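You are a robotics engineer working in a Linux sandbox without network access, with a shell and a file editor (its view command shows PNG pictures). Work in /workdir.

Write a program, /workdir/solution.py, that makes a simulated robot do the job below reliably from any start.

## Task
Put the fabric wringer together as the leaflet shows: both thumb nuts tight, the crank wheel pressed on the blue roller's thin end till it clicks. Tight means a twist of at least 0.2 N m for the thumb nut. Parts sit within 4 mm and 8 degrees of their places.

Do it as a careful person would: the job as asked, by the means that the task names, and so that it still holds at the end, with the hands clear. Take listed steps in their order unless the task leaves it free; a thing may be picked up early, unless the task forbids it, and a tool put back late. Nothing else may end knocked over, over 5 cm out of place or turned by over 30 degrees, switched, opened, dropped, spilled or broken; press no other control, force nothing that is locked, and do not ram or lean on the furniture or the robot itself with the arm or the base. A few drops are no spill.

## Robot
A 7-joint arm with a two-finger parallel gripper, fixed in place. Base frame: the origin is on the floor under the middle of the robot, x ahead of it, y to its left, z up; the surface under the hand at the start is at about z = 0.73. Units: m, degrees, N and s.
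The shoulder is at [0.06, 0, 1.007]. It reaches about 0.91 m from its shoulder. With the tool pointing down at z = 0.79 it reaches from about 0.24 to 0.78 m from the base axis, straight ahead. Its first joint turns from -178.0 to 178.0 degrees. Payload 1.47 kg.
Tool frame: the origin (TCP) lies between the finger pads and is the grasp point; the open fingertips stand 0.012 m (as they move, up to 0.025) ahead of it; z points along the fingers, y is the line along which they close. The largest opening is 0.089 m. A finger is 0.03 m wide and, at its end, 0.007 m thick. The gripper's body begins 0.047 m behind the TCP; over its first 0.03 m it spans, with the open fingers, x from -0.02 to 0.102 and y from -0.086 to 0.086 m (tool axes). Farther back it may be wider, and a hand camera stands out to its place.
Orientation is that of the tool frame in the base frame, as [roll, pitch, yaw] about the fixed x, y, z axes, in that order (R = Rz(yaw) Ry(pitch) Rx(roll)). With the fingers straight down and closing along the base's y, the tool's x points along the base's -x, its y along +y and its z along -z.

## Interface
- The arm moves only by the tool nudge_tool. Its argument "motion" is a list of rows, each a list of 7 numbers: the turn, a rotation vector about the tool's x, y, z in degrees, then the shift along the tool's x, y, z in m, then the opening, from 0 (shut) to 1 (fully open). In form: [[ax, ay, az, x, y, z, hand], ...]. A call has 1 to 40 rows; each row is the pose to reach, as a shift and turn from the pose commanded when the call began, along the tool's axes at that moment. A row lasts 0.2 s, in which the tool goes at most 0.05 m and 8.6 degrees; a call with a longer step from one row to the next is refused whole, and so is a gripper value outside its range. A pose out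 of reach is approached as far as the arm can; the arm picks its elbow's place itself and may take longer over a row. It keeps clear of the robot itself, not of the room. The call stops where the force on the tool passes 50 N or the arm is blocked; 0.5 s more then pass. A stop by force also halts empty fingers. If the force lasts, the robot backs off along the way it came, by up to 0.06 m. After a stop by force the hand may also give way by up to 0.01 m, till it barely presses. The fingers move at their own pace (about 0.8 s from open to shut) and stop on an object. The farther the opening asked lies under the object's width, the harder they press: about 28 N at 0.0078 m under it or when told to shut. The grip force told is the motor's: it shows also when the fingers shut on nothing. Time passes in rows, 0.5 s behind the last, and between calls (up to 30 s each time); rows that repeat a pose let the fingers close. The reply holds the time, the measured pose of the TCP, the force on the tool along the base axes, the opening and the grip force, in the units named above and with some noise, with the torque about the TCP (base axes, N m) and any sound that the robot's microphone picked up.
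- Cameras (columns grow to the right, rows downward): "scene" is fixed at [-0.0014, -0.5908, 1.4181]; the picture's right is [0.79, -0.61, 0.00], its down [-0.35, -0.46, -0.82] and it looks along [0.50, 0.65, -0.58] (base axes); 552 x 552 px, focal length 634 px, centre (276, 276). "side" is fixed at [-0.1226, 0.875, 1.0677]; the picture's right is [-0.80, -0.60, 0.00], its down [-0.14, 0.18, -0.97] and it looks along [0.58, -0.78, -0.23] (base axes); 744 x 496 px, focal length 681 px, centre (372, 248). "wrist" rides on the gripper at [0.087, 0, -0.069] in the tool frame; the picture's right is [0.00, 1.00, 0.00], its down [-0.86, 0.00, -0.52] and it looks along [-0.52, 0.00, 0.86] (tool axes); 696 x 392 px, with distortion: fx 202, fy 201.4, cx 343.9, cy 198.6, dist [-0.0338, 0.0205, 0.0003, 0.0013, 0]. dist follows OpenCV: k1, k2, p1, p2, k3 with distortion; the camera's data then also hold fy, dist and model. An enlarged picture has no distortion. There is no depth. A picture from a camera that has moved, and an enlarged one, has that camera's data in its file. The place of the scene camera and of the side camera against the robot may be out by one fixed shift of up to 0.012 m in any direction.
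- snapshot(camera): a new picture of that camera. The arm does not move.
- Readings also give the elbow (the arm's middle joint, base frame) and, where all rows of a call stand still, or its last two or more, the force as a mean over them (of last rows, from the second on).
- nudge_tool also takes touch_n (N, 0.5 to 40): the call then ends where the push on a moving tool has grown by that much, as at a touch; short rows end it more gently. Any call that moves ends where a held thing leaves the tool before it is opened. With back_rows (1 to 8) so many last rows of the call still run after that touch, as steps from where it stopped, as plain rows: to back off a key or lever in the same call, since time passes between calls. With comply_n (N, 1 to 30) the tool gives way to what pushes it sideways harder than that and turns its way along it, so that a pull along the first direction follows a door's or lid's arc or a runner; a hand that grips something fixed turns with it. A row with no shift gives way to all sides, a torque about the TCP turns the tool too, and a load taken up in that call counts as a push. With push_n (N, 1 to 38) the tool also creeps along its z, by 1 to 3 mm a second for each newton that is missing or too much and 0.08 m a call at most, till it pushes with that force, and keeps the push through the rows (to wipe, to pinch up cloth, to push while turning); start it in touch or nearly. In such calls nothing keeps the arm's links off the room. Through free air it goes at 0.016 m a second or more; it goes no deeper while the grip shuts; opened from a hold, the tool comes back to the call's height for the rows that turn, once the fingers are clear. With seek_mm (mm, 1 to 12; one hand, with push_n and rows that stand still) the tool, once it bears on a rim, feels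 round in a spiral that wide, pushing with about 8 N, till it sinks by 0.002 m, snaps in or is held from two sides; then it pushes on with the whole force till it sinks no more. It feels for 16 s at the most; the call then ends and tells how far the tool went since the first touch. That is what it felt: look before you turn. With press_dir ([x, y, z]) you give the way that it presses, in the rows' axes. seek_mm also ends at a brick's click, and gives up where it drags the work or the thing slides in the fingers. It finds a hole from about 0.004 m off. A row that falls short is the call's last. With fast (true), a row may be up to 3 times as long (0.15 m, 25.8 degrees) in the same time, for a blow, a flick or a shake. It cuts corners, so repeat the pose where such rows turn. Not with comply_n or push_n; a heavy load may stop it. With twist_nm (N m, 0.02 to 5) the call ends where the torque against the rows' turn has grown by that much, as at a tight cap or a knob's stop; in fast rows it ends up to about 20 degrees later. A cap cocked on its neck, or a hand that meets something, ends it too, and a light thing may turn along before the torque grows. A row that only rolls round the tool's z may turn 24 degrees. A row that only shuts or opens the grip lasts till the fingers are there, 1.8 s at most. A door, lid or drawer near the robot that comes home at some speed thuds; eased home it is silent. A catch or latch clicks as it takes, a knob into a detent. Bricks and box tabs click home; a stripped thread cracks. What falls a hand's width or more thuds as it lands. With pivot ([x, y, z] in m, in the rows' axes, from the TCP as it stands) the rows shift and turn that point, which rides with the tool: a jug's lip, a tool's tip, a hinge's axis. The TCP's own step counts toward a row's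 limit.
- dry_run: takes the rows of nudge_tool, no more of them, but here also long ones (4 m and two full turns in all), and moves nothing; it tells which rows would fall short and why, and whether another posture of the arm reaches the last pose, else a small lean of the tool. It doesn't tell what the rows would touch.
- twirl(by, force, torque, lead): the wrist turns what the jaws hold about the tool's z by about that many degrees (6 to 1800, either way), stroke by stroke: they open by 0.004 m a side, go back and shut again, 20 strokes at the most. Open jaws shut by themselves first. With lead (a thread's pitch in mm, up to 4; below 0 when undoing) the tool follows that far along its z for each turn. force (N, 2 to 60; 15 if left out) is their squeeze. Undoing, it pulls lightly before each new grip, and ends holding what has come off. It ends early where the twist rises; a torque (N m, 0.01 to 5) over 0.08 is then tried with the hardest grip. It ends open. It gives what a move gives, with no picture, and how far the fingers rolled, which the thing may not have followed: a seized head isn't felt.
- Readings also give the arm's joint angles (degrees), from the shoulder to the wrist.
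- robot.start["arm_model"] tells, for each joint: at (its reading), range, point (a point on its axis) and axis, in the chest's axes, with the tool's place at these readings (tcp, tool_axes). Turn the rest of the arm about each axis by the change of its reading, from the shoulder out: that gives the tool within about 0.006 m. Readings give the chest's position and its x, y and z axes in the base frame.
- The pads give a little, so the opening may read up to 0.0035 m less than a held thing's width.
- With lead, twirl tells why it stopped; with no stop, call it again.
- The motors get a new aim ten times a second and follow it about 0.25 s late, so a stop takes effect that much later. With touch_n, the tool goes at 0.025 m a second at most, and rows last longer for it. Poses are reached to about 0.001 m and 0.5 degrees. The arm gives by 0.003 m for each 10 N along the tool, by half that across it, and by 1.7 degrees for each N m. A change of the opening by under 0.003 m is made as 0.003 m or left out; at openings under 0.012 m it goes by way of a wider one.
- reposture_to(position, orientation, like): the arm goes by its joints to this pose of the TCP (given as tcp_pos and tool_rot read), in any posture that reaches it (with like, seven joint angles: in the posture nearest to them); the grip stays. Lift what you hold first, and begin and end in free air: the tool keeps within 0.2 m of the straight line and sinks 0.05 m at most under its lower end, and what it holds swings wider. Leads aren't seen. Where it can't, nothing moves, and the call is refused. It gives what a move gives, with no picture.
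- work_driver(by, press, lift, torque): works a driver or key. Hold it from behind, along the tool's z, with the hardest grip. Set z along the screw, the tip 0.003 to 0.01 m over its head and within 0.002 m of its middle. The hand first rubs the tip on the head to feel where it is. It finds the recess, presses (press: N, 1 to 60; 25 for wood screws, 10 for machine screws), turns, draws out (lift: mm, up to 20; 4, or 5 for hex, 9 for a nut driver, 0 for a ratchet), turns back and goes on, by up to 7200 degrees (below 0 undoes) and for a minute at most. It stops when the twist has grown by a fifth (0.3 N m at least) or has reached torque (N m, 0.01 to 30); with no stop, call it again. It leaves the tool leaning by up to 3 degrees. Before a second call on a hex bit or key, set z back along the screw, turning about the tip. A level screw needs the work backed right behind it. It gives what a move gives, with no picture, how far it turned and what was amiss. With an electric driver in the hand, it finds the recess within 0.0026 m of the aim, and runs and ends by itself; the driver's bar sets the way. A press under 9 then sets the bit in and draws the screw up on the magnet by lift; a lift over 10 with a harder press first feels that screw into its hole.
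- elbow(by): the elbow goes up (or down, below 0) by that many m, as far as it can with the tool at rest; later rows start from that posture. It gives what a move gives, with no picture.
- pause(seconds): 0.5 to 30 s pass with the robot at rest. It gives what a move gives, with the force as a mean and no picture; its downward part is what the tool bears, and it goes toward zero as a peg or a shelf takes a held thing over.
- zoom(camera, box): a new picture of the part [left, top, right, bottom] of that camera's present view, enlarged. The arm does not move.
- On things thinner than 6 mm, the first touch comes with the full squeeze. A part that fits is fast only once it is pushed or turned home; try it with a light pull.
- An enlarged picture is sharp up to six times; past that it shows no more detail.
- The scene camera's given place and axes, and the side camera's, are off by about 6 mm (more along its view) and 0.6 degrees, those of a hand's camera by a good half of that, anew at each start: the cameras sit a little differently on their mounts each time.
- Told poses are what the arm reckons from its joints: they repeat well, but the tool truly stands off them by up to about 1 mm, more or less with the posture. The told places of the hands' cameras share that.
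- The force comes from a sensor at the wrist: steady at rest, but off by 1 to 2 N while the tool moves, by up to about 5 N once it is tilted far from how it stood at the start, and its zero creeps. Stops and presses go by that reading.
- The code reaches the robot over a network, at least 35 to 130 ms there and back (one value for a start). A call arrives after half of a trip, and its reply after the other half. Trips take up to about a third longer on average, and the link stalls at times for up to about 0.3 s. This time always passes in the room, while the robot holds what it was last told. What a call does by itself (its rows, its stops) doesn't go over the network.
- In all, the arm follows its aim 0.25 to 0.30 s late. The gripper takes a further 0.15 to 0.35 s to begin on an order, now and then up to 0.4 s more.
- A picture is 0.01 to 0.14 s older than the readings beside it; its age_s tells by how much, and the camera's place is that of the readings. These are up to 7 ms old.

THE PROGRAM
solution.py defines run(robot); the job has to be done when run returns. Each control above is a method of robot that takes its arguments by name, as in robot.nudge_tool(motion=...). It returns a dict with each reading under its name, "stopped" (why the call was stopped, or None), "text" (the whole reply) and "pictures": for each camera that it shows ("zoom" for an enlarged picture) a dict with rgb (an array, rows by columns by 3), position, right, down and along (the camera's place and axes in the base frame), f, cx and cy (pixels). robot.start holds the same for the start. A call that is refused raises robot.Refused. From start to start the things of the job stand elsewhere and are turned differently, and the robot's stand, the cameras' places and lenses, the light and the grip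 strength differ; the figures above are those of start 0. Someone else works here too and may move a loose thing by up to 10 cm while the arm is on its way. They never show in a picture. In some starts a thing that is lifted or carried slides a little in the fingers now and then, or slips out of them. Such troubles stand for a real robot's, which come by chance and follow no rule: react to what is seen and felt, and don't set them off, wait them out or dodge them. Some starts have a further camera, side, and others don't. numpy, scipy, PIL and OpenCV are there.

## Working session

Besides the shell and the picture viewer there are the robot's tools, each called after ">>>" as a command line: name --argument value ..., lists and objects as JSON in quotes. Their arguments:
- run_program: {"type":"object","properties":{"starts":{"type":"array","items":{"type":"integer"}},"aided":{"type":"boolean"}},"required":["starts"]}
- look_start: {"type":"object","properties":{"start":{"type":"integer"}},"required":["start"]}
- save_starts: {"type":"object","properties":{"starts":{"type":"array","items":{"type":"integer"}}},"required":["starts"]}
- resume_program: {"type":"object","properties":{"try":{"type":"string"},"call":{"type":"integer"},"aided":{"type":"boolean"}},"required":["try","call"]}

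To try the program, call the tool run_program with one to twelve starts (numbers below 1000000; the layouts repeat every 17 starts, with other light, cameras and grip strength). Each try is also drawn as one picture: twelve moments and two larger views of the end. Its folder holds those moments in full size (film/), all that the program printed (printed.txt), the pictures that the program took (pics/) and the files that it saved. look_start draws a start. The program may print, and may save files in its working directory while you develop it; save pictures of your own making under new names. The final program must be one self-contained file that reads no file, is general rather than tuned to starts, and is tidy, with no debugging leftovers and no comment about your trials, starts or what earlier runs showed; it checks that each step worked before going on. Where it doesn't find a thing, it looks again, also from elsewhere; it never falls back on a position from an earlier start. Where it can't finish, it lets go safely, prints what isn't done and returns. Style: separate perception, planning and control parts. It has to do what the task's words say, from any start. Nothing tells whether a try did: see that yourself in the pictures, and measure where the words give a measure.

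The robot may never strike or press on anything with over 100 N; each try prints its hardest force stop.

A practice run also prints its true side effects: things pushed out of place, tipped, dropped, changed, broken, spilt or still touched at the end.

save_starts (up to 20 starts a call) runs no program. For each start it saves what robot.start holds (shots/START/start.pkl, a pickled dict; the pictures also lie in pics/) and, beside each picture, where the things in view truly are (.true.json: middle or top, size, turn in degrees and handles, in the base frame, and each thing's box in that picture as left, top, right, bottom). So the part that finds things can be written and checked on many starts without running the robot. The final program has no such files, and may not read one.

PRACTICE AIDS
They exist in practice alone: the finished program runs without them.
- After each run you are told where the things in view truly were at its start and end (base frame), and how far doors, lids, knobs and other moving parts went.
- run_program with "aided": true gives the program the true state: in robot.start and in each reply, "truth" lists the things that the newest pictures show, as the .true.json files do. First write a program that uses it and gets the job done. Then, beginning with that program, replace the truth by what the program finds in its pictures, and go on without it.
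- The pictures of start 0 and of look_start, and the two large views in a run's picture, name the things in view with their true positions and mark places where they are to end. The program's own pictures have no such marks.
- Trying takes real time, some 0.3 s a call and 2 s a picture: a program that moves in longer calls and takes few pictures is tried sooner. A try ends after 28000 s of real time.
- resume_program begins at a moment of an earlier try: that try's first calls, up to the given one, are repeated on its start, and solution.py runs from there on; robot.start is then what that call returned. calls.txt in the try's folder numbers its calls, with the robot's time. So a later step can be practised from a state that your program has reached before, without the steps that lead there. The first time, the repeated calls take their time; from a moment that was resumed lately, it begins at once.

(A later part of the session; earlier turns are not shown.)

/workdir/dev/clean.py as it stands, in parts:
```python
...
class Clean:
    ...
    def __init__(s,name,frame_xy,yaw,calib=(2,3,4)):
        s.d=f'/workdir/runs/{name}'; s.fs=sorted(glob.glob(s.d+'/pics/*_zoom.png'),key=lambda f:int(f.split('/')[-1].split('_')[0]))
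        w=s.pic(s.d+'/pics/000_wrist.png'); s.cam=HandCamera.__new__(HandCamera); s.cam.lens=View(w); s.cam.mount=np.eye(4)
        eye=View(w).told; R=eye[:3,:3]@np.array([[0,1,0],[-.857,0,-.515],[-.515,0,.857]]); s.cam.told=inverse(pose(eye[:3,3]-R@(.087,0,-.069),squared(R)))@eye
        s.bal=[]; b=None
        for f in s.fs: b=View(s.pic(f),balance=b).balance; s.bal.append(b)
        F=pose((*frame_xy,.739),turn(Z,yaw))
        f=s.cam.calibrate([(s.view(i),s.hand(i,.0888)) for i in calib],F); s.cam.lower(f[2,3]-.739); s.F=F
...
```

>>> run_program --starts '[150,151,152,153,154,155,156,157,158,159]'

```text
start 150: the program ran to its end; ended at 1239 s after 588 calls; force stops 0; side effects: none; picture: runs/065_start150/film.png
truly, at the start (base frame, m): wringer frame middle [0.474, 0.442, 0.819], turned -44.0 degrees; drip pan middle [0.668, 0.168, 0.747], turned -44.0 degrees; blue drive roller middle [0.256, 0.641, 0.764], turned -134.0 degrees; white roller middle [0.299, 0.699, 0.764], turned -134.0 degrees; top bar middle [0.179, 0.576, 0.745], turned -44.0 degrees; brass bearing middle [0.239, 0.435, 0.748], turned -81.0 degrees; pressure block middle [0.35, 0.287, 0.752], turned 154.0 degrees; red spring middle [0.547, 0.302, 0.749], turned 76.0 degrees; guide rod middle [0.706, 0.25, 0.757], turned 46.0 degrees; brass bearing middle [0.459, 0.318, 0.748], turned -99.0 degrees; pressure block middle [0.316, 0.44, 0.752], turned -125.0 degrees; red spring middle [0.317, 0.324, 0.749], turned 6.0 degrees; guide rod middle [0.74, 0.284, 0.757], turned 46.0 degrees; thumb nut middle [0.364, 0.216, 0.743], turned 132.0 degrees; thumb nut middle [0.429, 0.178, 0.746], turned 55.0 degrees; crank wheel middle [0.627, 0.069, 0.767], turned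 -44.0 degrees
truly, at the end (base frame, m): wringer frame middle [0.474, 0.442, 0.819], turned -44.0 degrees; drip pan middle [0.474, 0.443, 0.76], turned 135.0 degrees; blue drive roller middle [0.48, 0.435, 0.791], turned -134.0 degrees; white roller middle [0.474, 0.442, 0.827], turned -134.0 degrees; top bar middle [0.474, 0.442, 0.879], turned -44.0 degrees; brass bearing middle [0.398, 0.515, 0.775], turned 136.0 degrees; pressure block middle [0.549, 0.368, 0.847], turned 136.0 degrees; red spring middle [0.399, 0.515, 0.862], turned -176.0 degrees; guide rod middle [0.506, 0.474, 0.809], turned 46.0 degrees; brass bearing middle [0.549, 0.369, 0.775], turned -45.0 degrees; pressure block middle [0.398, 0.515, 0.847], turned 136.0 degrees; red spring middle [0.549, 0.367, 0.862], turned 2.0 degrees; guide rod middle [0.442, 0.408, 0.809], turned 46.0 degrees; thumb nut middle [0.387, 0.502, 0.892], turned 2.0 degrees; thumb nut middle [0.561, 0.381, 0.892], turned 57.0 degrees; crank wheel middle [0.58, 0.338, 0.791], turned 46.0 degrees
pressure block: the fingers didn't close on the part
pressure block: it isn't where it was seen
The wringer is assembled.

start 151: the program ran to its end; ended at 1186 s after 522 calls; force stops 0; side effects: none; picture: runs/065_start151/film.png
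truly, at the start (base frame, m): wringer frame middle [0.402, 0.501, 0.819], turned -45.0 degrees; drip pan middle [0.593, 0.225, 0.747], turned -45.0 degrees; blue drive roller middle [0.186, 0.702, 0.764], turned -135.0 degrees; white roller middle [0.23, 0.76, 0.764], turned -135.0 degrees; top bar middle [0.108, 0.639, 0.745], turned -45.0 degrees; brass bearing middle [0.269, 0.356, 0.748], turned 133.0 degrees; pressure block middle [0.296, 0.32, 0.752], turned 166.0 degrees; red spring middle [0.126, 0.461, 0.749], turned -169.0 degrees; guide rod middle [0.632, 0.306, 0.757], turned 45.0 degrees; brass bearing middle [0.36, 0.26, 0.748], turned -53.0 degrees; pressure block middle [0.269, 0.487, 0.752], turned 128.0 degrees; red spring middle [0.419, 0.319, 0.749], turned 9.0 degrees; guide rod middle [0.665, 0.34, 0.757], turned 45.0 degrees; thumb nut middle [0.313, 0.454, 0.746], turned -58.0 degrees; thumb nut middle [0.486, 0.197, 0.746], turned -45.0 degrees; crank wheel middle [0.55, 0.126, 0.767], turned -45.0 degrees
truly, at the end (base frame, m): wringer frame middle [0.402, 0.501, 0.819], turned -45.0 degrees; drip pan middle [0.402, 0.501, 0.76], turned 135.0 degrees; blue drive roller middle [0.408, 0.494, 0.791], turned -135.0 degrees; white roller middle [0.402, 0.501, 0.827], turned -135.0 degrees; top bar middle [0.402, 0.501, 0.879], turned -45.0 degrees; brass bearing middle [0.327, 0.575, 0.775], turned -45.0 degrees; pressure block middle [0.475, 0.426, 0.847], turned 135.0 degrees; red spring middle [0.328, 0.576, 0.862], turned 149.0 degrees; guide rod middle [0.433, 0.532, 0.809], turned 45.0 degrees; brass bearing middle [0.476, 0.426, 0.775], turned -45.0 degrees; pressure block middle [0.328, 0.576, 0.847], turned -45.0 degrees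; red spring middle [0.475, 0.426, 0.862], turned 30.0 degrees; guide rod middle [0.369, 0.469, 0.809], turned 45.0 degrees; thumb nut middle [0.315, 0.563, 0.892], turned 144.0 degrees; thumb nut middle [0.488, 0.439, 0.892], turned -45.0 degrees; crank wheel middle [0.506, 0.396, 0.791], turned 45.0 degrees
crank wheel: it isn't where it was seen
The wringer is assembled.

start 152: the program ran to its end; ended at 1334 s after 619 calls; force stops 0; side effects: none; picture: runs/065_start152/film.png
truly, at the start (base frame, m): wringer frame middle [0.464, 0.313, 0.819], turned -46.0 degrees; drip pan middle [0.652, 0.035, 0.747], turned -46.0 degrees; blue drive roller middle [0.251, 0.517, 0.764], turned -136.0 degrees; white roller middle [0.295, 0.575, 0.764], turned -136.0 degrees; top bar middle [0.172, 0.455, 0.745], turned -46.0 degrees; brass bearing middle [0.219, 0.264, 0.748], turned 54.0 degrees; pressure block middle [0.421, 0.066, 0.752], turned -129.0 degrees; red spring middle [0.318, 0.312, 0.749], turned -164.0 degrees; guide rod middle [0.692, 0.116, 0.757], turned 44.0 degrees; brass bearing middle [0.379, 0.108, 0.748], turned 56.0 degrees; pressure block middle [0.26, 0.304, 0.752], turned 61.0 degrees; red spring middle [0.462, 0.168, 0.749], turned 22.0 degrees; guide rod middle [0.726, 0.15, 0.757], turned 44.0 degrees; thumb nut middle [0.558, 0.188, 0.746], turned -149.0 degrees; thumb nut middle [0.321, 0.127, 0.742], turned 90.0 degrees; crank wheel middle [0.608, -0.063, 0.767], turned -46.0 degrees
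truly, at the end (base frame, m): wringer frame middle [0.464, 0.313, 0.819], turned -46.0 degrees; drip pan middle [0.463, 0.313, 0.76], turned -46.0 degrees; blue drive roller middle [0.47, 0.306, 0.791], turned -135.0 degrees; white roller middle [0.464, 0.314, 0.827], turned 44.0 degrees; top bar middle [0.465, 0.313, 0.879], turned 134.0 degrees; brass bearing middle [0.538, 0.238, 0.775], turned -45.0 degrees; pressure block middle [0.537, 0.238, 0.847], turned -46.0 degrees; red spring middle [0.537, 0.238, 0.862], turned 157.0 degrees; guide rod middle [0.497, 0.344, 0.809], turned 45.0 degrees; brass bearing middle [0.39, 0.388, 0.775], turned 134.0 degrees; pressure block middle [0.39, 0.388, 0.847], turned 134.0 degrees; red spring middle [0.39, 0.388, 0.862], turned 90.0 degrees; guide rod middle [0.432, 0.282, 0.809], turned 44.0 degrees; thumb nut middle [0.55, 0.25, 0.892], turned -112.0 degrees; thumb nut middle [0.378, 0.376, 0.892], turned -64.0 degrees; crank wheel middle [0.568, 0.207, 0.791], turned -135.0 degrees
bearing: the part left the fingers
pressure block: the fingers didn't close on the part
pressure block: it isn't where it was seen
spring: the part left the fingers
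The wringer is assembled.

start 153: the program ran to its end; ended at 1237 s after 571 calls; force stops 0; side effects: none; picture: runs/065_start153/film.png
truly, at the start (base frame, m): wringer frame middle [0.499, 0.102, 0.819], turned -90.0 degrees; drip pan middle [0.438, -0.228, 0.747], turned -90.0 degrees; blue drive roller middle [0.489, 0.397, 0.764], turned 180.0 degrees; white roller middle [0.561, 0.407, 0.764], turned 180.0 degrees; top bar middle [0.389, 0.407, 0.745], turned -90.0 degrees; brass bearing middle [0.404, 0.214, 0.748], turned -45.0 degrees; pressure block middle [0.28, 0.197, 0.752], turned 60.0 degrees; red spring middle [0.292, 0.11, 0.749], turned -168.0 degrees; guide rod middle [0.523, -0.198, 0.757], turned 0.0 degrees; brass bearing middle [0.297, 0.074, 0.748], turned -68.0 degrees; pressure block middle [0.393, 0.116, 0.752], turned -91.0 degrees; red spring middle [0.482, -0.05, 0.749], turned -165.0 degrees; guide rod middle [0.571, -0.198, 0.757], turned 0.0 degrees; thumb nut middle [0.408, -0.019, 0.746], turned -84.0 degrees; thumb nut middle [0.343, -0.172, 0.746], turned -90.0 degrees; crank wheel middle [0.295, -0.039, 0.767], turned -177.0 degrees
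truly, at the end (base frame, m): wringer frame middle [0.499, 0.102, 0.819], turned -90.0 degrees; drip pan middle [0.499, 0.103, 0.76], turned 90.0 degrees; blue drive roller middle [0.499, 0.093, 0.791], turned -179.0 degrees; white roller middle [0.499, 0.103, 0.827], turned -180.0 degrees; top bar middle [0.499, 0.103, 0.879], turned -90.0 degrees; brass bearing middle [0.499, -0.002, 0.775], turned -90.0 degrees; pressure block middle [0.498, -0.002, 0.847], turned 90.0 degrees; red spring middle [0.498, -0.003, 0.862], turned 166.0 degrees; guide rod middle [0.545, 0.102, 0.809], turned 180.0 degrees; brass bearing middle [0.499, 0.208, 0.775], turned -90.0 degrees; pressure block middle [0.498, 0.208, 0.847], turned 90.0 degrees; guide rod middle [0.453, 0.103, 0.809], turned 0.0 degrees; thumb nut middle [0.481, 0.207, 0.892], turned 73.0 degrees; thumb nut middle [0.516, -0.003, 0.892], turned -92.0 degrees; crank wheel middle [0.5, -0.046, 0.791], turned -180.0 degrees; beige work board middle [0.454, 0.102, 0.734], turned -90.0 degrees
spring: the part left the fingers
The wringer is assembled.

start 154: the program ran to its end; ended at 1250 s after 592 calls; force stops 0; side effects: none; picture: runs/065_start154/film.png
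truly, at the start (base frame, m): wringer frame middle [0.437, 0.465, 0.819], turned -45.0 degrees; drip pan middle [0.628, 0.189, 0.747], turned -45.0 degrees; blue drive roller middle [0.221, 0.667, 0.764], turned -135.0 degrees; white roller middle [0.265, 0.725, 0.764], turned -135.0 degrees; top bar middle [0.144, 0.603, 0.745], turned -45.0 degrees; brass bearing middle [0.351, 0.33, 0.748], turned -163.0 degrees; pressure block middle [0.261, 0.483, 0.752], turned -38.0 degrees; red spring middle [0.342, 0.419, 0.749], turned 141.0 degrees; guide rod middle [0.667, 0.271, 0.757], turned 45.0 degrees; brass bearing middle [0.264, 0.346, 0.748], turned 5.0 degrees; pressure block middle [0.45, 0.301, 0.752], turned -148.0 degrees; red spring middle [0.391, 0.375, 0.749], turned 88.0 degrees; guide rod middle [0.701, 0.305, 0.757], turned 45.0 degrees; thumb nut middle [0.343, 0.252, 0.746], turned -48.0 degrees; thumb nut middle [0.421, 0.247, 0.746], turned 165.0 degrees; crank wheel middle [0.585, 0.091, 0.767], turned -45.0 degrees
truly, at the end (base frame, m): wringer frame middle [0.437, 0.465, 0.819], turned -45.0 degrees; drip pan middle [0.438, 0.466, 0.76], turned 135.0 degrees; blue drive roller middle [0.443, 0.46, 0.791], turned -135.0 degrees; white roller middle [0.436, 0.466, 0.827], turned -134.0 degrees; top bar middle [0.436, 0.466, 0.879], turned -45.0 degrees; brass bearing middle [0.362, 0.54, 0.775], turned 135.0 degrees; pressure block middle [0.362, 0.54, 0.847], turned 135.0 degrees; red spring middle [0.363, 0.54, 0.862], turned 60.0 degrees; guide rod middle [0.469, 0.497, 0.809], turned 45.0 degrees; brass bearing middle [0.511, 0.392, 0.775], turned -45.0 degrees; pressure block middle [0.511, 0.391, 0.847], turned 135.0 degrees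; red spring middle [0.51, 0.391, 0.862], turned 31.0 degrees; guide rod middle [0.404, 0.433, 0.809], turned 45.0 degrees; thumb nut middle [0.35, 0.527, 0.892], turned -34.0 degrees; thumb nut middle [0.524, 0.404, 0.892], turned 157.0 degrees; crank wheel middle [0.542, 0.362, 0.791], turned 45.0 degrees
bearing: the fingers didn't close on the part
bearing: it isn't where it was seen
bearing: the part left the fingers
bearing: it has slid in the fingers
pressure block: the part left the fingers
The wringer is assembled.

start 155: the program ran to its end; ended at 1209 s after 530 calls; force stops 0; side effects: none; picture: runs/065_start155/film.png
truly, at the start (base frame, m): wringer frame middle [0.609, 0.076, 0.819], turned -179.0 degrees; drip pan middle [0.588, -0.34, 0.747], turned -91.0 degrees; blue drive roller middle [0.645, 0.285, 0.764], turned 179.0 degrees; white roller middle [0.717, 0.294, 0.764], turned 179.0 degrees; top bar middle [0.545, 0.296, 0.745], turned -91.0 degrees; brass bearing middle [0.45, 0.059, 0.748], turned 42.0 degrees; pressure block middle [0.451, 0.14, 0.752], turned -154.0 degrees; red spring middle [0.577, -0.177, 0.749], turned 109.0 degrees; guide rod middle [0.673, -0.311, 0.757], turned -1.0 degrees; brass bearing middle [0.56, -0.037, 0.748], turned -5.0 degrees; pressure block middle [0.642, -0.102, 0.752], turned 96.0 degrees; red spring middle [0.405, -0.127, 0.74], turned 167.0 degrees; guide rod middle [0.721, -0.311, 0.757], turned -1.0 degrees; thumb nut middle [0.541, -0.09, 0.746], turned 111.0 degrees; thumb nut middle [0.429, 0.002, 0.746], turned -61.0 degrees; crank wheel middle [0.487, -0.379, 0.767], turned -91.0 degrees
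truly, at the end (base frame, m): wringer frame middle [0.61, 0.076, 0.819], turned -179.0 degrees; drip pan middle [0.611, 0.076, 0.76], turned 1.0 degrees; blue drive roller middle [0.601, 0.075, 0.791], turned 91.0 degrees; white roller middle [0.609, 0.075, 0.827], turned 91.0 degrees; top bar middle [0.611, 0.076, 0.879], turned -179.0 degrees; brass bearing middle [0.715, 0.078, 0.775], turned 1.0 degrees; pressure block middle [0.715, 0.078, 0.847], turned -180.0 degrees; red spring middle [0.714, 0.078, 0.862], turned -135.0 degrees; guide rod middle [0.611, 0.03, 0.809], turned 91.0 degrees; brass bearing middle [0.504, 0.075, 0.775], turned -179.0 degrees; pressure block middle [0.505, 0.075, 0.847], turned -179.0 degrees; red spring middle [0.505, 0.076, 0.862], turned -75.0 degrees; guide rod middle [0.609, 0.122, 0.809], turned -89.0 degrees; thumb nut middle [0.714, 0.094, 0.892], turned 91.0 degrees; thumb nut middle [0.505, 0.058, 0.892], turned -92.0 degrees; crank wheel middle [0.461, 0.074, 0.791], turned -89.0 degrees
The wringer is assembled.

start 156: the program ran to its end; ended at 1174 s after 536 calls; force stops 0; side effects: none; picture: runs/065_start156/film.png
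truly, at the start (base frame, m): wringer frame middle [0.437, 0.465, 0.819], turned -45.0 degrees; drip pan middle [0.628, 0.19, 0.747], turned -45.0 degrees; blue drive roller middle [0.221, 0.667, 0.764], turned -135.0 degrees; white roller middle [0.265, 0.725, 0.764], turned -135.0 degrees; top bar middle [0.144, 0.603, 0.745], turned -45.0 degrees; brass bearing middle [0.322, 0.276, 0.748], turned 129.0 degrees; pressure block middle [0.39, 0.204, 0.752], turned 25.0 degrees; red spring middle [0.243, 0.424, 0.749], turned -4.0 degrees; guide rod middle [0.667, 0.271, 0.757], turned 45.0 degrees; brass bearing middle [0.277, 0.338, 0.748], turned 147.0 degrees; pressure block middle [0.32, 0.364, 0.752], turned -51.0 degrees; red spring middle [0.442, 0.315, 0.749], turned -128.0 degrees; guide rod middle [0.701, 0.305, 0.757], turned 45.0 degrees; thumb nut middle [0.535, 0.325, 0.746], turned -50.0 degrees; thumb nut middle [0.521, 0.162, 0.746], turned -45.0 degrees; crank wheel middle [0.585, 0.091, 0.767], turned -45.0 degrees
truly, at the end (base frame, m): wringer frame middle [0.437, 0.465, 0.819], turned -45.0 degrees; drip pan middle [0.439, 0.465, 0.76], turned 135.0 degrees; blue drive roller middle [0.443, 0.459, 0.791], turned -135.0 degrees; white roller middle [0.437, 0.467, 0.827], turned -135.0 degrees; top bar middle [0.437, 0.466, 0.879], turned -45.0 degrees; brass bearing middle [0.362, 0.54, 0.775], turned 135.0 degrees; pressure block middle [0.363, 0.54, 0.847], turned -45.0 degrees; red spring middle [0.51, 0.39, 0.862], turned -31.0 degrees; guide rod middle [0.469, 0.498, 0.809], turned 45.0 degrees; brass bearing middle [0.511, 0.391, 0.775], turned 135.0 degrees; pressure block middle [0.511, 0.391, 0.847], turned -45.0 degrees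; red spring middle [0.362, 0.539, 0.862], turned -90.0 degrees; guide rod middle [0.405, 0.433, 0.809], turned 45.0 degrees; thumb nut middle [0.35, 0.527, 0.892], turned 30.0 degrees; thumb nut middle [0.524, 0.403, 0.892], turned -52.0 degrees; crank wheel middle [0.541, 0.36, 0.791], turned 45.0 degrees
The wringer is assembled.

start 157: the program ran to its end; ended at 1083 s after 492 calls; force stops 0; side effects: none; picture: runs/065_start157/film.png
truly, at the start (base frame, m): wringer frame middle [0.485, 0.43, 0.819], turned -46.0 degrees; drip pan middle [0.67, 0.151, 0.747], turned -46.0 degrees; blue drive roller middle [0.273, 0.636, 0.764], turned -136.0 degrees; white roller middle [0.318, 0.693, 0.764], turned -136.0 degrees; top bar middle [0.194, 0.574, 0.745], turned -46.0 degrees; brass bearing middle [0.409, 0.375, 0.748], turned -96.0 degrees; pressure block middle [0.413, 0.183, 0.752], turned 32.0 degrees; red spring middle [0.271, 0.358, 0.749], turned 29.0 degrees; guide rod middle [0.711, 0.232, 0.757], turned 44.0 degrees; brass bearing middle [0.262, 0.426, 0.748], turned 163.0 degrees; pressure block middle [0.421, 0.323, 0.752], turned -38.0 degrees; red spring middle [0.375, 0.256, 0.749], turned 40.0 degrees; guide rod middle [0.745, 0.265, 0.757], turned 44.0 degrees; thumb nut middle [0.449, 0.211, 0.746], turned 82.0 degrees; thumb nut middle [0.464, 0.28, 0.746], turned -124.0 degrees; crank wheel middle [0.626, 0.053, 0.767], turned -46.0 degrees
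truly, at the end (base frame, m): wringer frame middle [0.485, 0.43, 0.819], turned -46.0 degrees; drip pan middle [0.485, 0.43, 0.76], turned 135.0 degrees; blue drive roller middle [0.491, 0.424, 0.791], turned -136.0 degrees; white roller middle [0.486, 0.43, 0.827], turned -136.0 degrees; top bar middle [0.484, 0.431, 0.879], turned -46.0 degrees; brass bearing middle [0.412, 0.506, 0.775], turned 134.0 degrees; pressure block middle [0.412, 0.505, 0.847], turned 134.0 degrees; red spring middle [0.411, 0.505, 0.862], turned 12.0 degrees; guide rod middle [0.517, 0.462, 0.809], turned 44.0 degrees; brass bearing middle [0.558, 0.355, 0.775], turned 134.0 degrees; pressure block middle [0.558, 0.354, 0.847], turned -46.0 degrees; red spring middle [0.557, 0.354, 0.862], turned 44.0 degrees; guide rod middle [0.452, 0.398, 0.809], turned 44.0 degrees; thumb nut middle [0.399, 0.494, 0.892], turned 79.0 degrees; thumb nut middle [0.57, 0.367, 0.892], turned -102.0 degrees; crank wheel middle [0.588, 0.323, 0.791], turned 44.0 degrees
The wringer is assembled.

start 158: the program ran to its end; ended at 1179 s after 563 calls; force stops 0; side effects: none; picture: runs/065_start158/film.png
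truly, at the start (base frame, m): wringer frame middle [0.488, -0.03, 0.819], turned -90.0 degrees; drip pan middle [0.428, -0.36, 0.747], turned -90.0 degrees; blue drive roller middle [0.478, 0.265, 0.764], turned -180.0 degrees; white roller middle [0.55, 0.275, 0.764], turned -180.0 degrees; top bar middle [0.378, 0.275, 0.745], turned -90.0 degrees; brass bearing middle [0.278, 0.068, 0.748], turned 123.0 degrees; pressure block middle [0.273, -0.161, 0.752], turned -105.0 degrees; red spring middle [0.281, 0.0, 0.749], turned 75.0 degrees; guide rod middle [0.513, -0.33, 0.757], turned 0.0 degrees; brass bearing middle [0.336, 0.041, 0.748], turned 101.0 degrees; pressure block middle [0.383, 0.062, 0.752], turned 172.0 degrees; red spring middle [0.366, 0.105, 0.749], turned 17.0 degrees; guide rod middle [0.561, -0.33, 0.757], turned 0.0 degrees; thumb nut middle [0.267, -0.081, 0.746], turned -122.0 degrees; thumb nut middle [0.373, -0.132, 0.746], turned 55.0 degrees; crank wheel middle [0.328, -0.4, 0.767], turned -90.0 degrees
truly, at the end (base frame, m): wringer frame middle [0.488, -0.03, 0.819], turned -90.0 degrees; drip pan middle [0.488, -0.029, 0.76], turned -90.0 degrees; blue drive roller middle [0.488, -0.039, 0.791], turned -180.0 degrees; white roller middle [0.489, -0.03, 0.827], turned 0.0 degrees; top bar middle [0.489, -0.029, 0.879], turned 90.0 degrees; brass bearing middle [0.489, 0.075, 0.775], turned 90.0 degrees; pressure block middle [0.488, -0.135, 0.847], turned -90.0 degrees; red spring middle [0.487, 0.075, 0.862], turned 75.0 degrees; guide rod middle [0.534, -0.03, 0.809], turned -180.0 degrees; brass bearing middle [0.489, -0.135, 0.775], turned 90.0 degrees; pressure block middle [0.487, 0.075, 0.847], turned -90.0 degrees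; red spring middle [0.488, -0.135, 0.862], turned -6.0 degrees; guide rod middle [0.442, -0.03, 0.809], turned 0.0 degrees; thumb nut middle [0.471, 0.075, 0.892], turned -99.0 degrees; thumb nut middle [0.506, -0.135, 0.892], turned 44.0 degrees; crank wheel middle [0.489, -0.179, 0.791], turned -179.0 degrees
drip pan: the fingers didn't close on the part
drip pan: it isn't where it was seen
The wringer is assembled.

start 159: the program ran to its end; ended at 1073 s after 483 calls; force stops 0; side effects: none; picture: runs/065_start159/film.png
truly, at the start (base frame, m): wringer frame middle [0.543, -0.153, 0.819], turned -89.0 degrees; drip pan middle [0.486, -0.484, 0.747], turned -89.0 degrees; blue drive roller middle [0.53, 0.142, 0.764], turned -179.0 degrees; white roller middle [0.602, 0.152, 0.764], turned -179.0 degrees; top bar middle [0.43, 0.151, 0.745], turned -89.0 degrees; brass bearing middle [0.427, -0.189, 0.748], turned 89.0 degrees; pressure block middle [0.439, -0.125, 0.752], turned 39.0 degrees; red spring middle [0.393, -0.067, 0.749], turned -129.0 degrees; guide rod middle [0.571, -0.453, 0.757], turned 1.0 degrees; brass bearing middle [0.332, -0.007, 0.748], turned -7.0 degrees; pressure block middle [0.427, -0.288, 0.752], turned 140.0 degrees; red spring middle [0.352, -0.283, 0.749], turned 28.0 degrees; guide rod middle [0.619, -0.453, 0.757], turned 1.0 degrees; thumb nut middle [0.323, -0.205, 0.746], turned 52.0 degrees; thumb nut middle [0.416, -0.239, 0.746], turned 6.0 degrees; crank wheel middle [0.387, -0.525, 0.767], turned -89.0 degrees
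truly, at the end (base frame, m): wringer frame middle [0.543, -0.153, 0.819], turned -89.0 degrees; drip pan middle [0.543, -0.154, 0.76], turned -90.0 degrees; blue drive roller middle [0.543, -0.162, 0.791], turned -180.0 degrees; white roller middle [0.542, -0.153, 0.827], turned 0.0 degrees; top bar middle [0.543, -0.154, 0.879], turned 91.0 degrees; brass bearing middle [0.542, -0.048, 0.775], turned 91.0 degrees; pressure block middle [0.544, -0.258, 0.847], turned 91.0 degrees; red spring middle [0.543, -0.048, 0.862], turned -118.0 degrees; guide rod middle [0.589, -0.153, 0.809], turned -180.0 degrees; brass bearing middle [0.544, -0.258, 0.775], turned -89.0 degrees; pressure block middle [0.542, -0.048, 0.847], turned 91.0 degrees; red spring middle [0.545, -0.258, 0.862], turned 75.0 degrees; guide rod middle [0.498, -0.154, 0.809], turned 1.0 degrees; thumb nut middle [0.525, -0.049, 0.892], turned 72.0 degrees; thumb nut middle [0.561, -0.258, 0.892], turned -12.0 degrees; crank wheel middle [0.544, -0.301, 0.791], turned 0.0 degrees
The wringer is assembled.
```

View /workdir/runs/065_start153/film.png

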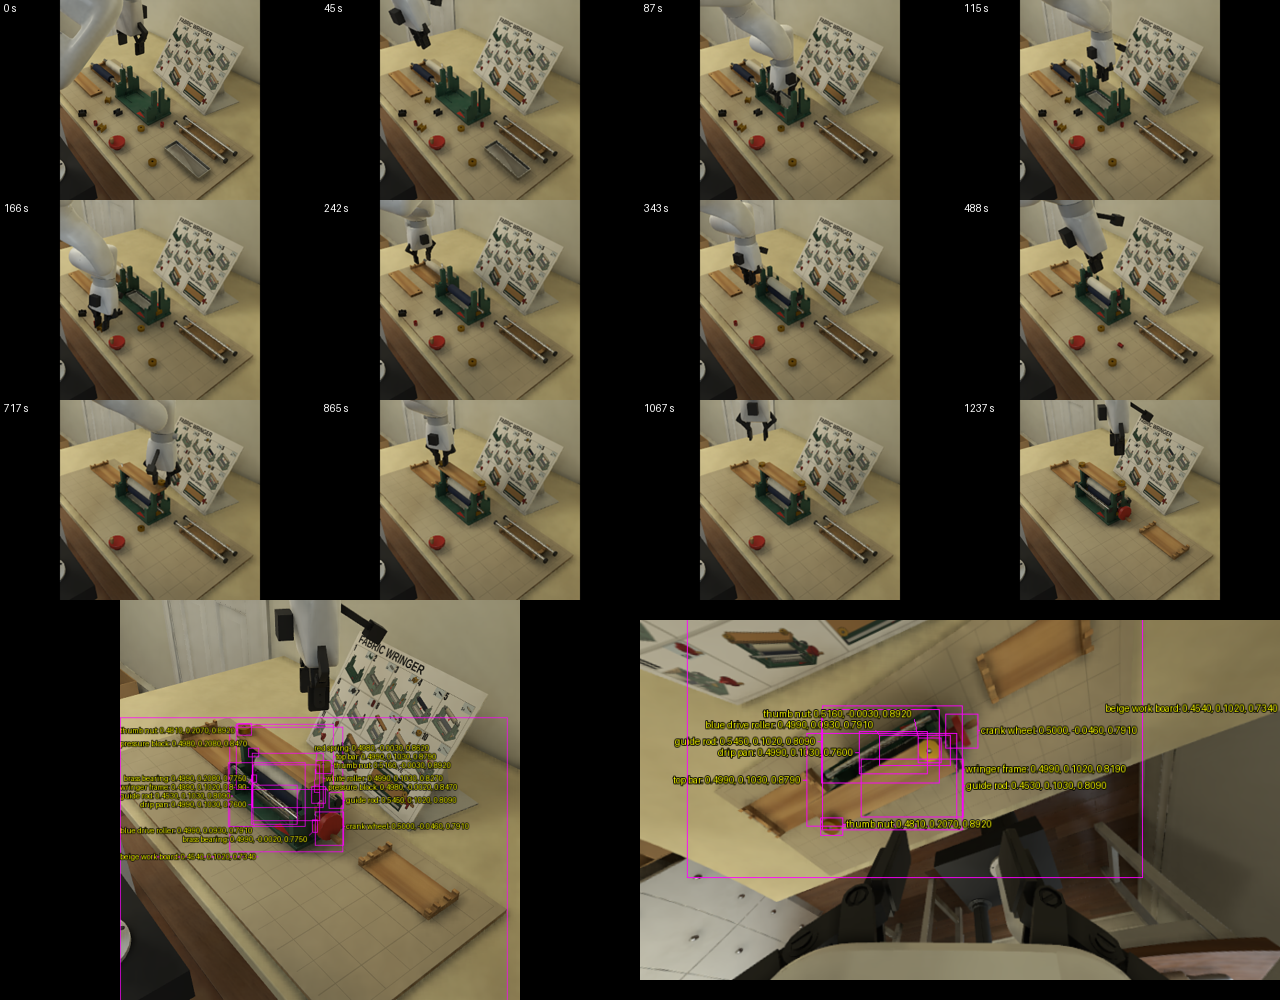

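```bash
cd /workdir && ls runs/065_start153 runs/065_start153/film && ls runs/065_start153/pics | grep png | wc -l && grep -n "twirl" runs/065_start153/calls.txt | head -3 && head -5 runs/065_start153/calls.txt | cut -c1-200
```

```text
runs/065_start153:
calls.txt
film
film.png
pics
printed.txt
solution.py

runs/065_start153/film:
00_0s.png
01_45s.png
02_87s.png
03_115s.png
04_166s.png
05_242s.png
06_343s.png
07_488s.png
08_717s.png
09_865s.png
10_1067s.png
11_1237s.png
118
434:434 716.9 s twirl
436:436 779.5 s twirl
438:438 815.8 s twirl
1 3.6 s reposture_to
2 3.6 s zoom
3 4.1 s dry_run
4 5.8 s nudge_tool
5 5.9 s zoom
```

```bash
cd /workdir && python3 - <<'EOF'
import glob,cv2,numpy as np,re
d='runs/065_start153'
calls=[l.split() for l in open(d+'/calls.txt')]
zt=[float(c[1]) for c in calls if c[-1]=='zoom']
files=sorted(glob.glob(d+'/pics/*_zoom.png'),key=lambda f:int(f.split('/')[-1].split('_')[0]))
print(len(zt),len(files))
sel=[(t,f) for t,f in zip(zt,files[-len(zt):]) if 560<t<690][-12:]
tiles=[]
for t,f in sel:
    im=cv2.imread(f); im=np.clip(im*1.4,0,255).astype(np.uint8); k=300/max(im.shape[:2]); im=cv2.resize(im,None,fx=k,fy=k)
    T=np.zeros((300,300,3),np.uint8); T[:im.shape[0],:im.shape[1]]=im[:300,:300]; cv2.putText(T,f'{t:.0f}',(4,16),0,.6,(255,255,255),2); tiles.append(T)
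while len(tiles)%4: tiles.append(np.zeros((300,300,3),np.uint8))
cv2.imwrite('dev/s153.png',np.vstack([np.hstack(tiles[i:i+4]) for i in range(0,len(tiles),4)]))
EOF
```

```text
115 115
```

View /workdir/dev/s153.png

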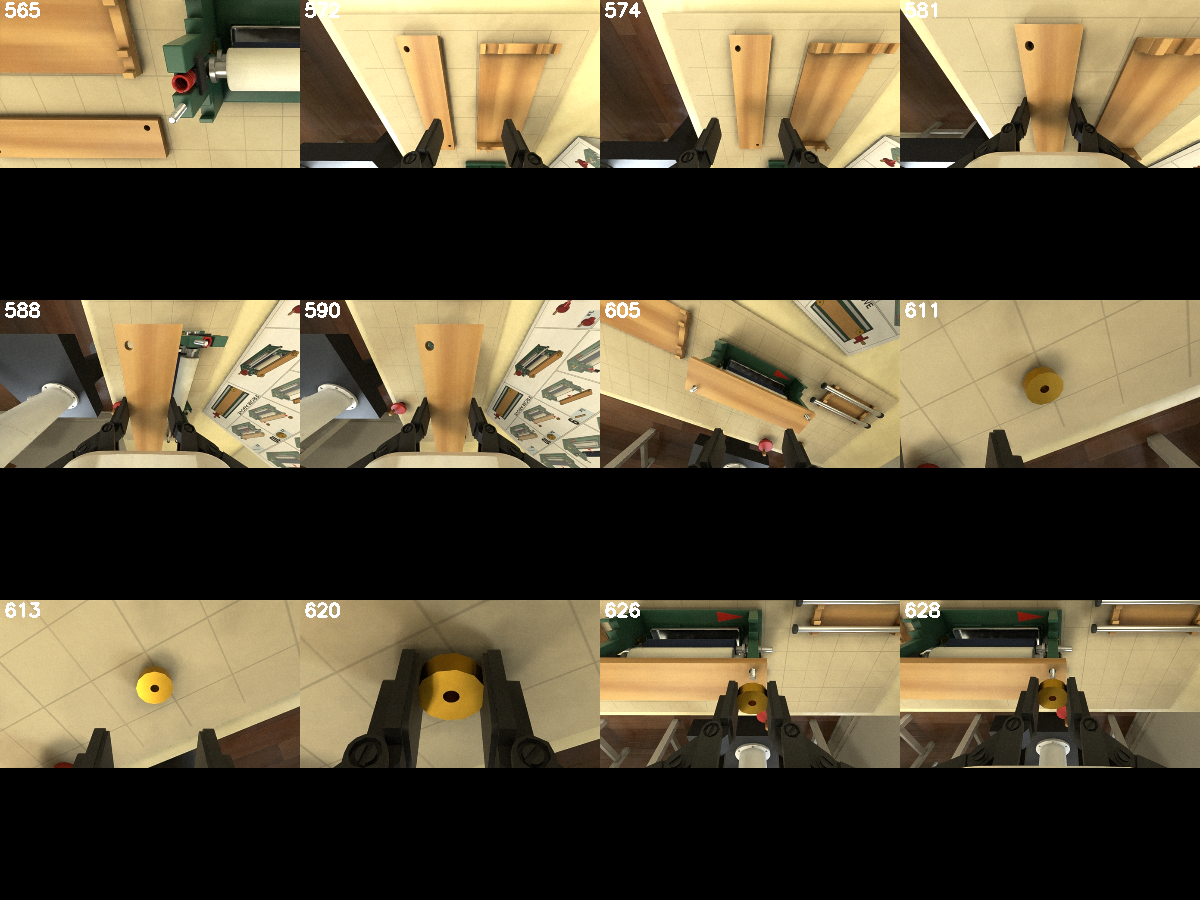

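>>> run_program --starts '[160,161,162,163,164,165,166]'

```text
start 160: the program ran to its end; ended at 1292 s after 594 calls; force stops 0; side effects: none; picture: runs/066_start160/film.png
truly, at the start (base frame, m): wringer frame middle [0.403, -0.302, 0.819], turned -136.0 degrees; drip pan middle [0.124, -0.489, 0.747], turned -136.0 degrees; blue drive roller middle [0.608, -0.09, 0.764], turned 134.0 degrees; white roller middle [0.665, -0.134, 0.764], turned 134.0 degrees; top bar middle [0.545, -0.011, 0.745], turned -136.0 degrees; brass bearing middle [0.172, -0.23, 0.748], turned 180.0 degrees; pressure block middle [0.317, -0.249, 0.752], turned -104.0 degrees; red spring middle [0.351, -0.012, 0.737], turned -136.0 degrees; guide rod middle [0.205, -0.529, 0.757], turned -46.0 degrees; brass bearing middle [0.275, -0.295, 0.748], turned 144.0 degrees; pressure block middle [0.227, -0.181, 0.752], turned 41.0 degrees; red spring middle [0.385, -0.172, 0.749], turned 128.0 degrees; guide rod middle [0.239, -0.564, 0.757], turned -46.0 degrees; thumb nut middle [0.23, -0.356, 0.746], turned 83.0 degrees; thumb nut middle [0.261, -0.134, 0.746], turned -102.0 degrees; crank wheel middle [0.026, -0.445, 0.767], turned -136.0 degrees
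truly, at the end (base frame, m): wringer frame middle [0.403, -0.302, 0.819], turned -136.0 degrees; drip pan middle [0.403, -0.303, 0.76], turned 44.0 degrees; blue drive roller middle [0.396, -0.309, 0.791], turned 134.0 degrees; white roller middle [0.403, -0.303, 0.827], turned 134.0 degrees; top bar middle [0.404, -0.302, 0.879], turned -136.0 degrees; brass bearing middle [0.478, -0.229, 0.775], turned -136.0 degrees; pressure block middle [0.328, -0.376, 0.847], turned 44.0 degrees; red spring middle [0.477, -0.229, 0.862], turned -109.0 degrees; guide rod middle [0.435, -0.335, 0.809], turned 134.0 degrees; brass bearing middle [0.328, -0.376, 0.775], turned -137.0 degrees; pressure block middle [0.478, -0.229, 0.847], turned 44.0 degrees; red spring middle [0.328, -0.376, 0.862], turned 59.0 degrees; guide rod middle [0.371, -0.27, 0.809], turned -46.0 degrees; thumb nut middle [0.34, -0.388, 0.892], turned 166.0 degrees; thumb nut middle [0.466, -0.217, 0.892], turned -105.0 degrees; crank wheel middle [0.296, -0.406, 0.791], turned -46.0 degrees
top bar: the fingers met something on the way down
top bar: it isn't where it was seen
The wringer is assembled.

start 161: the program ran to its end; ended at 1066 s after 495 calls; force stops 0; side effects: none; picture: runs/066_start161/film.png
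truly, at the start (base frame, m): wringer frame middle [0.421, 0.482, 0.819], turned -41.0 degrees; drip pan middle [0.628, 0.19, 0.747], turned -45.0 degrees; blue drive roller middle [0.221, 0.667, 0.764], turned -135.0 degrees; white roller middle [0.265, 0.725, 0.764], turned -135.0 degrees; top bar middle [0.144, 0.603, 0.745], turned -45.0 degrees; brass bearing middle [0.327, 0.286, 0.748], turned -39.0 degrees; pressure block middle [0.224, 0.387, 0.752], turned -175.0 degrees; red spring middle [0.445, 0.274, 0.749], turned -83.0 degrees; guide rod middle [0.667, 0.271, 0.757], turned 45.0 degrees; brass bearing middle [0.279, 0.425, 0.748], turned -78.0 degrees; pressure block middle [0.288, 0.325, 0.752], turned 17.0 degrees; red spring middle [0.327, 0.407, 0.749], turned -102.0 degrees; guide rod middle [0.701, 0.305, 0.757], turned 45.0 degrees; thumb nut middle [0.371, 0.257, 0.746], turned -5.0 degrees; thumb nut middle [0.492, 0.303, 0.746], turned -126.0 degrees; crank wheel middle [0.585, 0.091, 0.767], turned -45.0 degrees
truly, at the end (base frame, m): wringer frame middle [0.421, 0.482, 0.819], turned -40.0 degrees; drip pan middle [0.422, 0.481, 0.76], turned 140.0 degrees; blue drive roller middle [0.427, 0.476, 0.791], turned -130.0 degrees; white roller middle [0.422, 0.483, 0.827], turned -130.0 degrees; top bar middle [0.42, 0.483, 0.879], turned -40.0 degrees; brass bearing middle [0.34, 0.55, 0.775], turned -41.0 degrees; pressure block middle [0.501, 0.414, 0.847], turned 140.0 degrees; red spring middle [0.34, 0.55, 0.862], turned -61.0 degrees; guide rod middle [0.45, 0.517, 0.809], turned 50.0 degrees; brass bearing middle [0.501, 0.414, 0.775], turned -41.0 degrees; pressure block middle [0.34, 0.55, 0.847], turned -40.0 degrees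; red spring middle [0.5, 0.414, 0.862], turned -55.0 degrees; guide rod middle [0.393, 0.447, 0.809], turned 50.0 degrees; thumb nut middle [0.512, 0.427, 0.892], turned -21.0 degrees; thumb nut middle [0.33, 0.537, 0.892], turned -146.0 degrees; crank wheel middle [0.534, 0.386, 0.791], turned 50.0 degrees
The wringer is assembled.

start 162: the program ran to its end; ended at 750 s after 412 calls; force stops 0; side effects: none; picture: runs/066_start162/film.png
truly, at the start (base frame, m): wringer frame middle [0.421, 0.355, 0.819], turned -44.0 degrees; drip pan middle [0.615, 0.082, 0.747], turned -44.0 degrees; blue drive roller middle [0.202, 0.553, 0.764], turned -134.0 degrees; white roller middle [0.245, 0.612, 0.764], turned -134.0 degrees; top bar middle [0.125, 0.489, 0.745], turned -44.0 degrees; brass bearing middle [0.425, 0.19, 0.748], turned 28.0 degrees; pressure block middle [0.486, 0.204, 0.752], turned -31.0 degrees; red spring middle [0.309, 0.314, 0.749], turned 108.0 degrees; guide rod middle [0.653, 0.163, 0.757], turned 46.0 degrees; brass bearing middle [0.265, 0.232, 0.748], turned -44.0 degrees; pressure block middle [0.292, 0.168, 0.752], turned 25.0 degrees; red spring middle [0.324, 0.141, 0.749], turned -152.0 degrees; guide rod middle [0.687, 0.198, 0.757], turned 46.0 degrees; thumb nut middle [0.464, 0.096, 0.746], turned -44.0 degrees; thumb nut middle [0.509, 0.053, 0.746], turned -44.0 degrees; crank wheel middle [0.574, -0.018, 0.767], turned -44.0 degrees
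truly, at the end (base frame, m): wringer frame middle [0.397, 0.37, 0.819], turned -44.0 degrees; drip pan middle [0.398, 0.369, 0.76], turned -44.0 degrees; blue drive roller middle [0.202, 0.554, 0.764], turned -134.0 degrees; white roller middle [0.245, 0.612, 0.764], turned -134.0 degrees; top bar middle [0.125, 0.489, 0.745], turned -44.0 degrees; brass bearing middle [0.474, 0.298, 0.775], turned -44.0 degrees; pressure block middle [0.485, 0.204, 0.752], turned -31.0 degrees; red spring middle [0.308, 0.315, 0.749], turned 108.0 degrees; guide rod middle [0.653, 0.164, 0.757], turned 46.0 degrees; brass bearing middle [0.321, 0.443, 0.775], turned -44.0 degrees; pressure block middle [0.292, 0.169, 0.752], turned 25.0 degrees; red spring middle [0.323, 0.141, 0.749], turned -152.0 degrees; guide rod middle [0.686, 0.198, 0.757], turned 46.0 degrees; thumb nut middle [0.464, 0.096, 0.746], turned -44.0 degrees; thumb nut middle [0.508, 0.053, 0.746], turned -44.0 degrees; crank wheel middle [0.574, -0.018, 0.767], turned -44.0 degrees
bearing: the part left the fingers
bearing: it isn't where it was seen
bearing: it isn't where it was seen
bearing: it isn't where it was seen
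bearing: it isn't where it was seen
bearing: it isn't where it was seen
bearing: it isn't where it was seen
bearing: the fingers met something on the way down
Not fitted: bearing, blue roller, white roller, pressure block, pressure block, spring, spring, top bar, thumb nut, thumb nut, guide rod, guide rod, crank wheel

start 163: the program ran to its end; ended at 1328 s after 589 calls; force stops 0; side effects: none; picture: runs/066_start163/film.png
truly, at the start (base frame, m): wringer frame middle [0.477, 0.431, 0.819], turned -45.0 degrees; drip pan middle [0.666, 0.155, 0.747], turned -45.0 degrees; blue drive roller middle [0.262, 0.634, 0.764], turned -135.0 degrees; white roller middle [0.306, 0.692, 0.764], turned -135.0 degrees; top bar middle [0.184, 0.571, 0.745], turned -45.0 degrees; brass bearing middle [0.345, 0.434, 0.748], turned -169.0 degrees; pressure block middle [0.307, 0.472, 0.752], turned 139.0 degrees; red spring middle [0.415, 0.336, 0.749], turned 64.0 degrees; guide rod middle [0.706, 0.236, 0.757], turned 45.0 degrees; brass bearing middle [0.435, 0.162, 0.748], turned -165.0 degrees; pressure block middle [0.349, 0.267, 0.752], turned -176.0 degrees; red spring middle [0.305, 0.326, 0.749], turned -7.0 degrees; guide rod middle [0.74, 0.269, 0.757], turned 45.0 degrees; thumb nut middle [0.377, 0.374, 0.746], turned 179.0 degrees; thumb nut middle [0.559, 0.128, 0.746], turned -45.0 degrees; crank wheel middle [0.623, 0.056, 0.767], turned -45.0 degrees
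truly, at the end (base frame, m): wringer frame middle [0.477, 0.432, 0.819], turned -45.0 degrees; drip pan middle [0.477, 0.43, 0.76], turned 135.0 degrees; blue drive roller middle [0.483, 0.424, 0.791], turned -135.0 degrees; white roller middle [0.477, 0.432, 0.827], turned -135.0 degrees; top bar middle [0.477, 0.433, 0.879], turned -45.0 degrees; brass bearing middle [0.403, 0.506, 0.775], turned -46.0 degrees; pressure block middle [0.551, 0.356, 0.847], turned 135.0 degrees; red spring middle [0.403, 0.505, 0.862], turned 25.0 degrees; guide rod middle [0.51, 0.464, 0.809], turned -135.0 degrees; brass bearing middle [0.551, 0.356, 0.775], turned -45.0 degrees; pressure block middle [0.403, 0.506, 0.847], turned 135.0 degrees; red spring middle [0.551, 0.356, 0.862], turned -9.0 degrees; guide rod middle [0.445, 0.4, 0.809], turned 45.0 degrees; thumb nut middle [0.391, 0.494, 0.892], turned 88.0 degrees; thumb nut middle [0.563, 0.369, 0.892], turned -38.0 degrees; crank wheel middle [0.581, 0.325, 0.791], turned 45.0 degrees
bearing: it has slid in the fingers
bearing: it has slid in the fingers
pressure block: the fingers didn't close on the part
pressure block: it isn't where it was seen
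The wringer is assembled.

start 164: the program ran to its end; ended at 1169 s after 523 calls; force stops 0; side effects: none; picture: runs/066_start164/film.png
truly, at the start (base frame, m): wringer frame middle [0.638, 0.02, 0.819], turned -90.0 degrees; drip pan middle [0.578, -0.31, 0.747], turned -90.0 degrees; blue drive roller middle [0.628, 0.315, 0.764], turned -180.0 degrees; white roller middle [0.7, 0.325, 0.764], turned -180.0 degrees; top bar middle [0.528, 0.325, 0.745], turned -90.0 degrees; brass bearing middle [0.44, 0.068, 0.748], turned 88.0 degrees; pressure block middle [0.608, -0.131, 0.752], turned -12.0 degrees; red spring middle [0.436, -0.01, 0.749], turned -144.0 degrees; guide rod middle [0.663, -0.28, 0.757], turned 0.0 degrees; brass bearing middle [0.537, 0.134, 0.748], turned -62.0 degrees; pressure block middle [0.433, 0.108, 0.752], turned -115.0 degrees; red spring middle [0.571, -0.131, 0.749], turned -43.0 degrees; guide rod middle [0.711, -0.28, 0.757], turned 0.0 degrees; thumb nut middle [0.49, 0.043, 0.746], turned -26.0 degrees; thumb nut middle [0.417, -0.133, 0.746], turned 32.0 degrees; crank wheel middle [0.478, -0.35, 0.767], turned -90.0 degrees
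truly, at the end (base frame, m): wringer frame middle [0.637, 0.021, 0.819], turned -90.0 degrees; drip pan middle [0.638, 0.022, 0.76], turned 91.0 degrees; blue drive roller middle [0.637, 0.011, 0.791], turned -180.0 degrees; white roller middle [0.638, 0.02, 0.827], turned -180.0 degrees; top bar middle [0.638, 0.02, 0.879], turned -89.0 degrees; brass bearing middle [0.636, 0.125, 0.775], turned 90.0 degrees; pressure block middle [0.638, -0.085, 0.847], turned 90.0 degrees; red spring middle [0.637, -0.085, 0.862], turned -138.0 degrees; guide rod middle [0.683, 0.021, 0.809], turned -179.0 degrees; brass bearing middle [0.638, -0.084, 0.775], turned -90.0 degrees; pressure block middle [0.637, 0.125, 0.847], turned -90.0 degrees; red spring middle [0.636, 0.126, 0.862], turned 49.0 degrees; guide rod middle [0.591, 0.02, 0.809], turned 0.0 degrees; thumb nut middle [0.619, 0.125, 0.892], turned -44.0 degrees; thumb nut middle [0.656, -0.084, 0.892], turned 26.0 degrees; crank wheel middle [0.638, -0.128, 0.791], turned -180.0 degrees
The wringer is assembled.

start 165: the program ran to its end; ended at 1506 s after 773 calls; force stops 0; side effects: wr crank on the floor; picture: runs/066_start165/film.png
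truly, at the start (base frame, m): wringer frame middle [0.494, 0.342, 0.819], turned 41.0 degrees; drip pan middle [0.628, 0.119, 0.747], turned -45.0 degrees; blue drive roller middle [0.221, 0.596, 0.764], turned -135.0 degrees; white roller middle [0.265, 0.654, 0.764], turned -135.0 degrees; top bar middle [0.144, 0.532, 0.745], turned -45.0 degrees; brass bearing middle [0.269, 0.371, 0.748], turned -42.0 degrees; pressure block middle [0.363, 0.419, 0.752], turned -179.0 degrees; red spring middle [0.377, 0.185, 0.749], turned -125.0 degrees; guide rod middle [0.667, 0.2, 0.757], turned 45.0 degrees; brass bearing middle [0.332, 0.344, 0.748], turned 23.0 degrees; pressure block middle [0.294, 0.404, 0.752], turned 28.0 degrees; red spring middle [0.521, 0.231, 0.749], turned 146.0 degrees; guide rod middle [0.701, 0.234, 0.757], turned 45.0 degrees; thumb nut middle [0.237, 0.308, 0.746], turned 175.0 degrees; thumb nut middle [0.521, 0.091, 0.746], turned -45.0 degrees; crank wheel middle [0.585, 0.02, 0.767], turned -45.0 degrees
truly, at the end (base frame, m): wringer frame middle [0.464, 0.32, 0.819], turned 43.0 degrees; drip pan middle [0.464, 0.32, 0.76], turned 43.0 degrees; blue drive roller middle [0.472, 0.326, 0.791], turned -47.0 degrees; white roller middle [0.464, 0.32, 0.827], turned 133.0 degrees; top bar middle [0.464, 0.32, 0.879], turned -137.0 degrees; brass bearing middle [0.387, 0.248, 0.775], turned -138.0 degrees; pressure block middle [0.541, 0.391, 0.847], turned 43.0 degrees; red spring middle [0.388, 0.247, 0.862], turned 175.0 degrees; guide rod middle [0.433, 0.353, 0.809], turned -47.0 degrees; brass bearing middle [0.542, 0.391, 0.775], turned -137.0 degrees; pressure block middle [0.387, 0.248, 0.847], turned -137.0 degrees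; guide rod middle [0.496, 0.286, 0.809], turned 133.0 degrees; thumb nut middle [0.529, 0.404, 0.892], turned 132.0 degrees; thumb nut middle [0.399, 0.235, 0.892], turned -33.0 degrees; crank wheel middle [0.133, 0.148, 0.063], turned -44.0 degrees; beige work board middle [0.405, 0.363, 0.734], turned -45.0 degrees
crank wheel: the part left the fingers
crank wheel: it is nowhere to be seen
crank wheel: it is nowhere to be seen
crank wheel: it is nowhere to be seen
crank wheel: it is nowhere to be seen
crank wheel: it is nowhere to be seen
crank wheel: it is nowhere to be seen
crank wheel: it is nowhere to be seen
Not fitted: crank wheel

start 166: the program ran to its end; ended at 1134 s after 514 calls; force stops 0; side effects: none; picture: runs/066_start166/film.png
truly, at the start (base frame, m): wringer frame middle [0.438, 0.408, 0.819], turned -46.0 degrees; drip pan middle [0.626, 0.13, 0.747], turned -46.0 degrees; blue drive roller middle [0.225, 0.612, 0.764], turned -136.0 degrees; white roller middle [0.269, 0.669, 0.764], turned -136.0 degrees; top bar middle [0.146, 0.549, 0.745], turned -46.0 degrees; brass bearing middle [0.489, 0.233, 0.748], turned 63.0 degrees; pressure block middle [0.253, 0.378, 0.752], turned 126.0 degrees; red spring middle [0.302, 0.23, 0.749], turned 148.0 degrees; guide rod middle [0.666, 0.211, 0.757], turned 44.0 degrees; brass bearing middle [0.261, 0.295, 0.748], turned 93.0 degrees; pressure block middle [0.324, 0.344, 0.752], turned -77.0 degrees; red spring middle [0.422, 0.255, 0.749], turned -41.0 degrees; guide rod middle [0.7, 0.245, 0.757], turned 44.0 degrees; thumb nut middle [0.398, 0.322, 0.746], turned 37.0 degrees; thumb nut middle [0.35, 0.183, 0.746], turned 83.0 degrees; crank wheel middle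 [0.583, 0.032, 0.767], turned -46.0 degrees
truly, at the end (base frame, m): wringer frame middle [0.438, 0.408, 0.819], turned -46.0 degrees; drip pan middle [0.438, 0.407, 0.76], turned 134.0 degrees; blue drive roller middle [0.444, 0.401, 0.791], turned -135.0 degrees; white roller middle [0.439, 0.409, 0.827], turned -136.0 degrees; top bar middle [0.438, 0.408, 0.879], turned -46.0 degrees; brass bearing middle [0.365, 0.483, 0.775], turned 134.0 degrees; pressure block middle [0.512, 0.334, 0.847], turned 134.0 degrees; red spring middle [0.365, 0.484, 0.862], turned 148.0 degrees; guide rod middle [0.471, 0.44, 0.809], turned -136.0 degrees; brass bearing middle [0.511, 0.333, 0.775], turned 134.0 degrees; pressure block middle [0.365, 0.484, 0.847], turned -46.0 degrees; red spring middle [0.512, 0.334, 0.862], turned 0.0 degrees; guide rod middle [0.406, 0.376, 0.809], turned 45.0 degrees; thumb nut middle [0.352, 0.471, 0.892], turned -179.0 degrees; thumb nut middle [0.524, 0.345, 0.892], turned 70.0 degrees; crank wheel middle [0.542, 0.302, 0.791], turned -135.0 degrees
The wringer is assembled.
```

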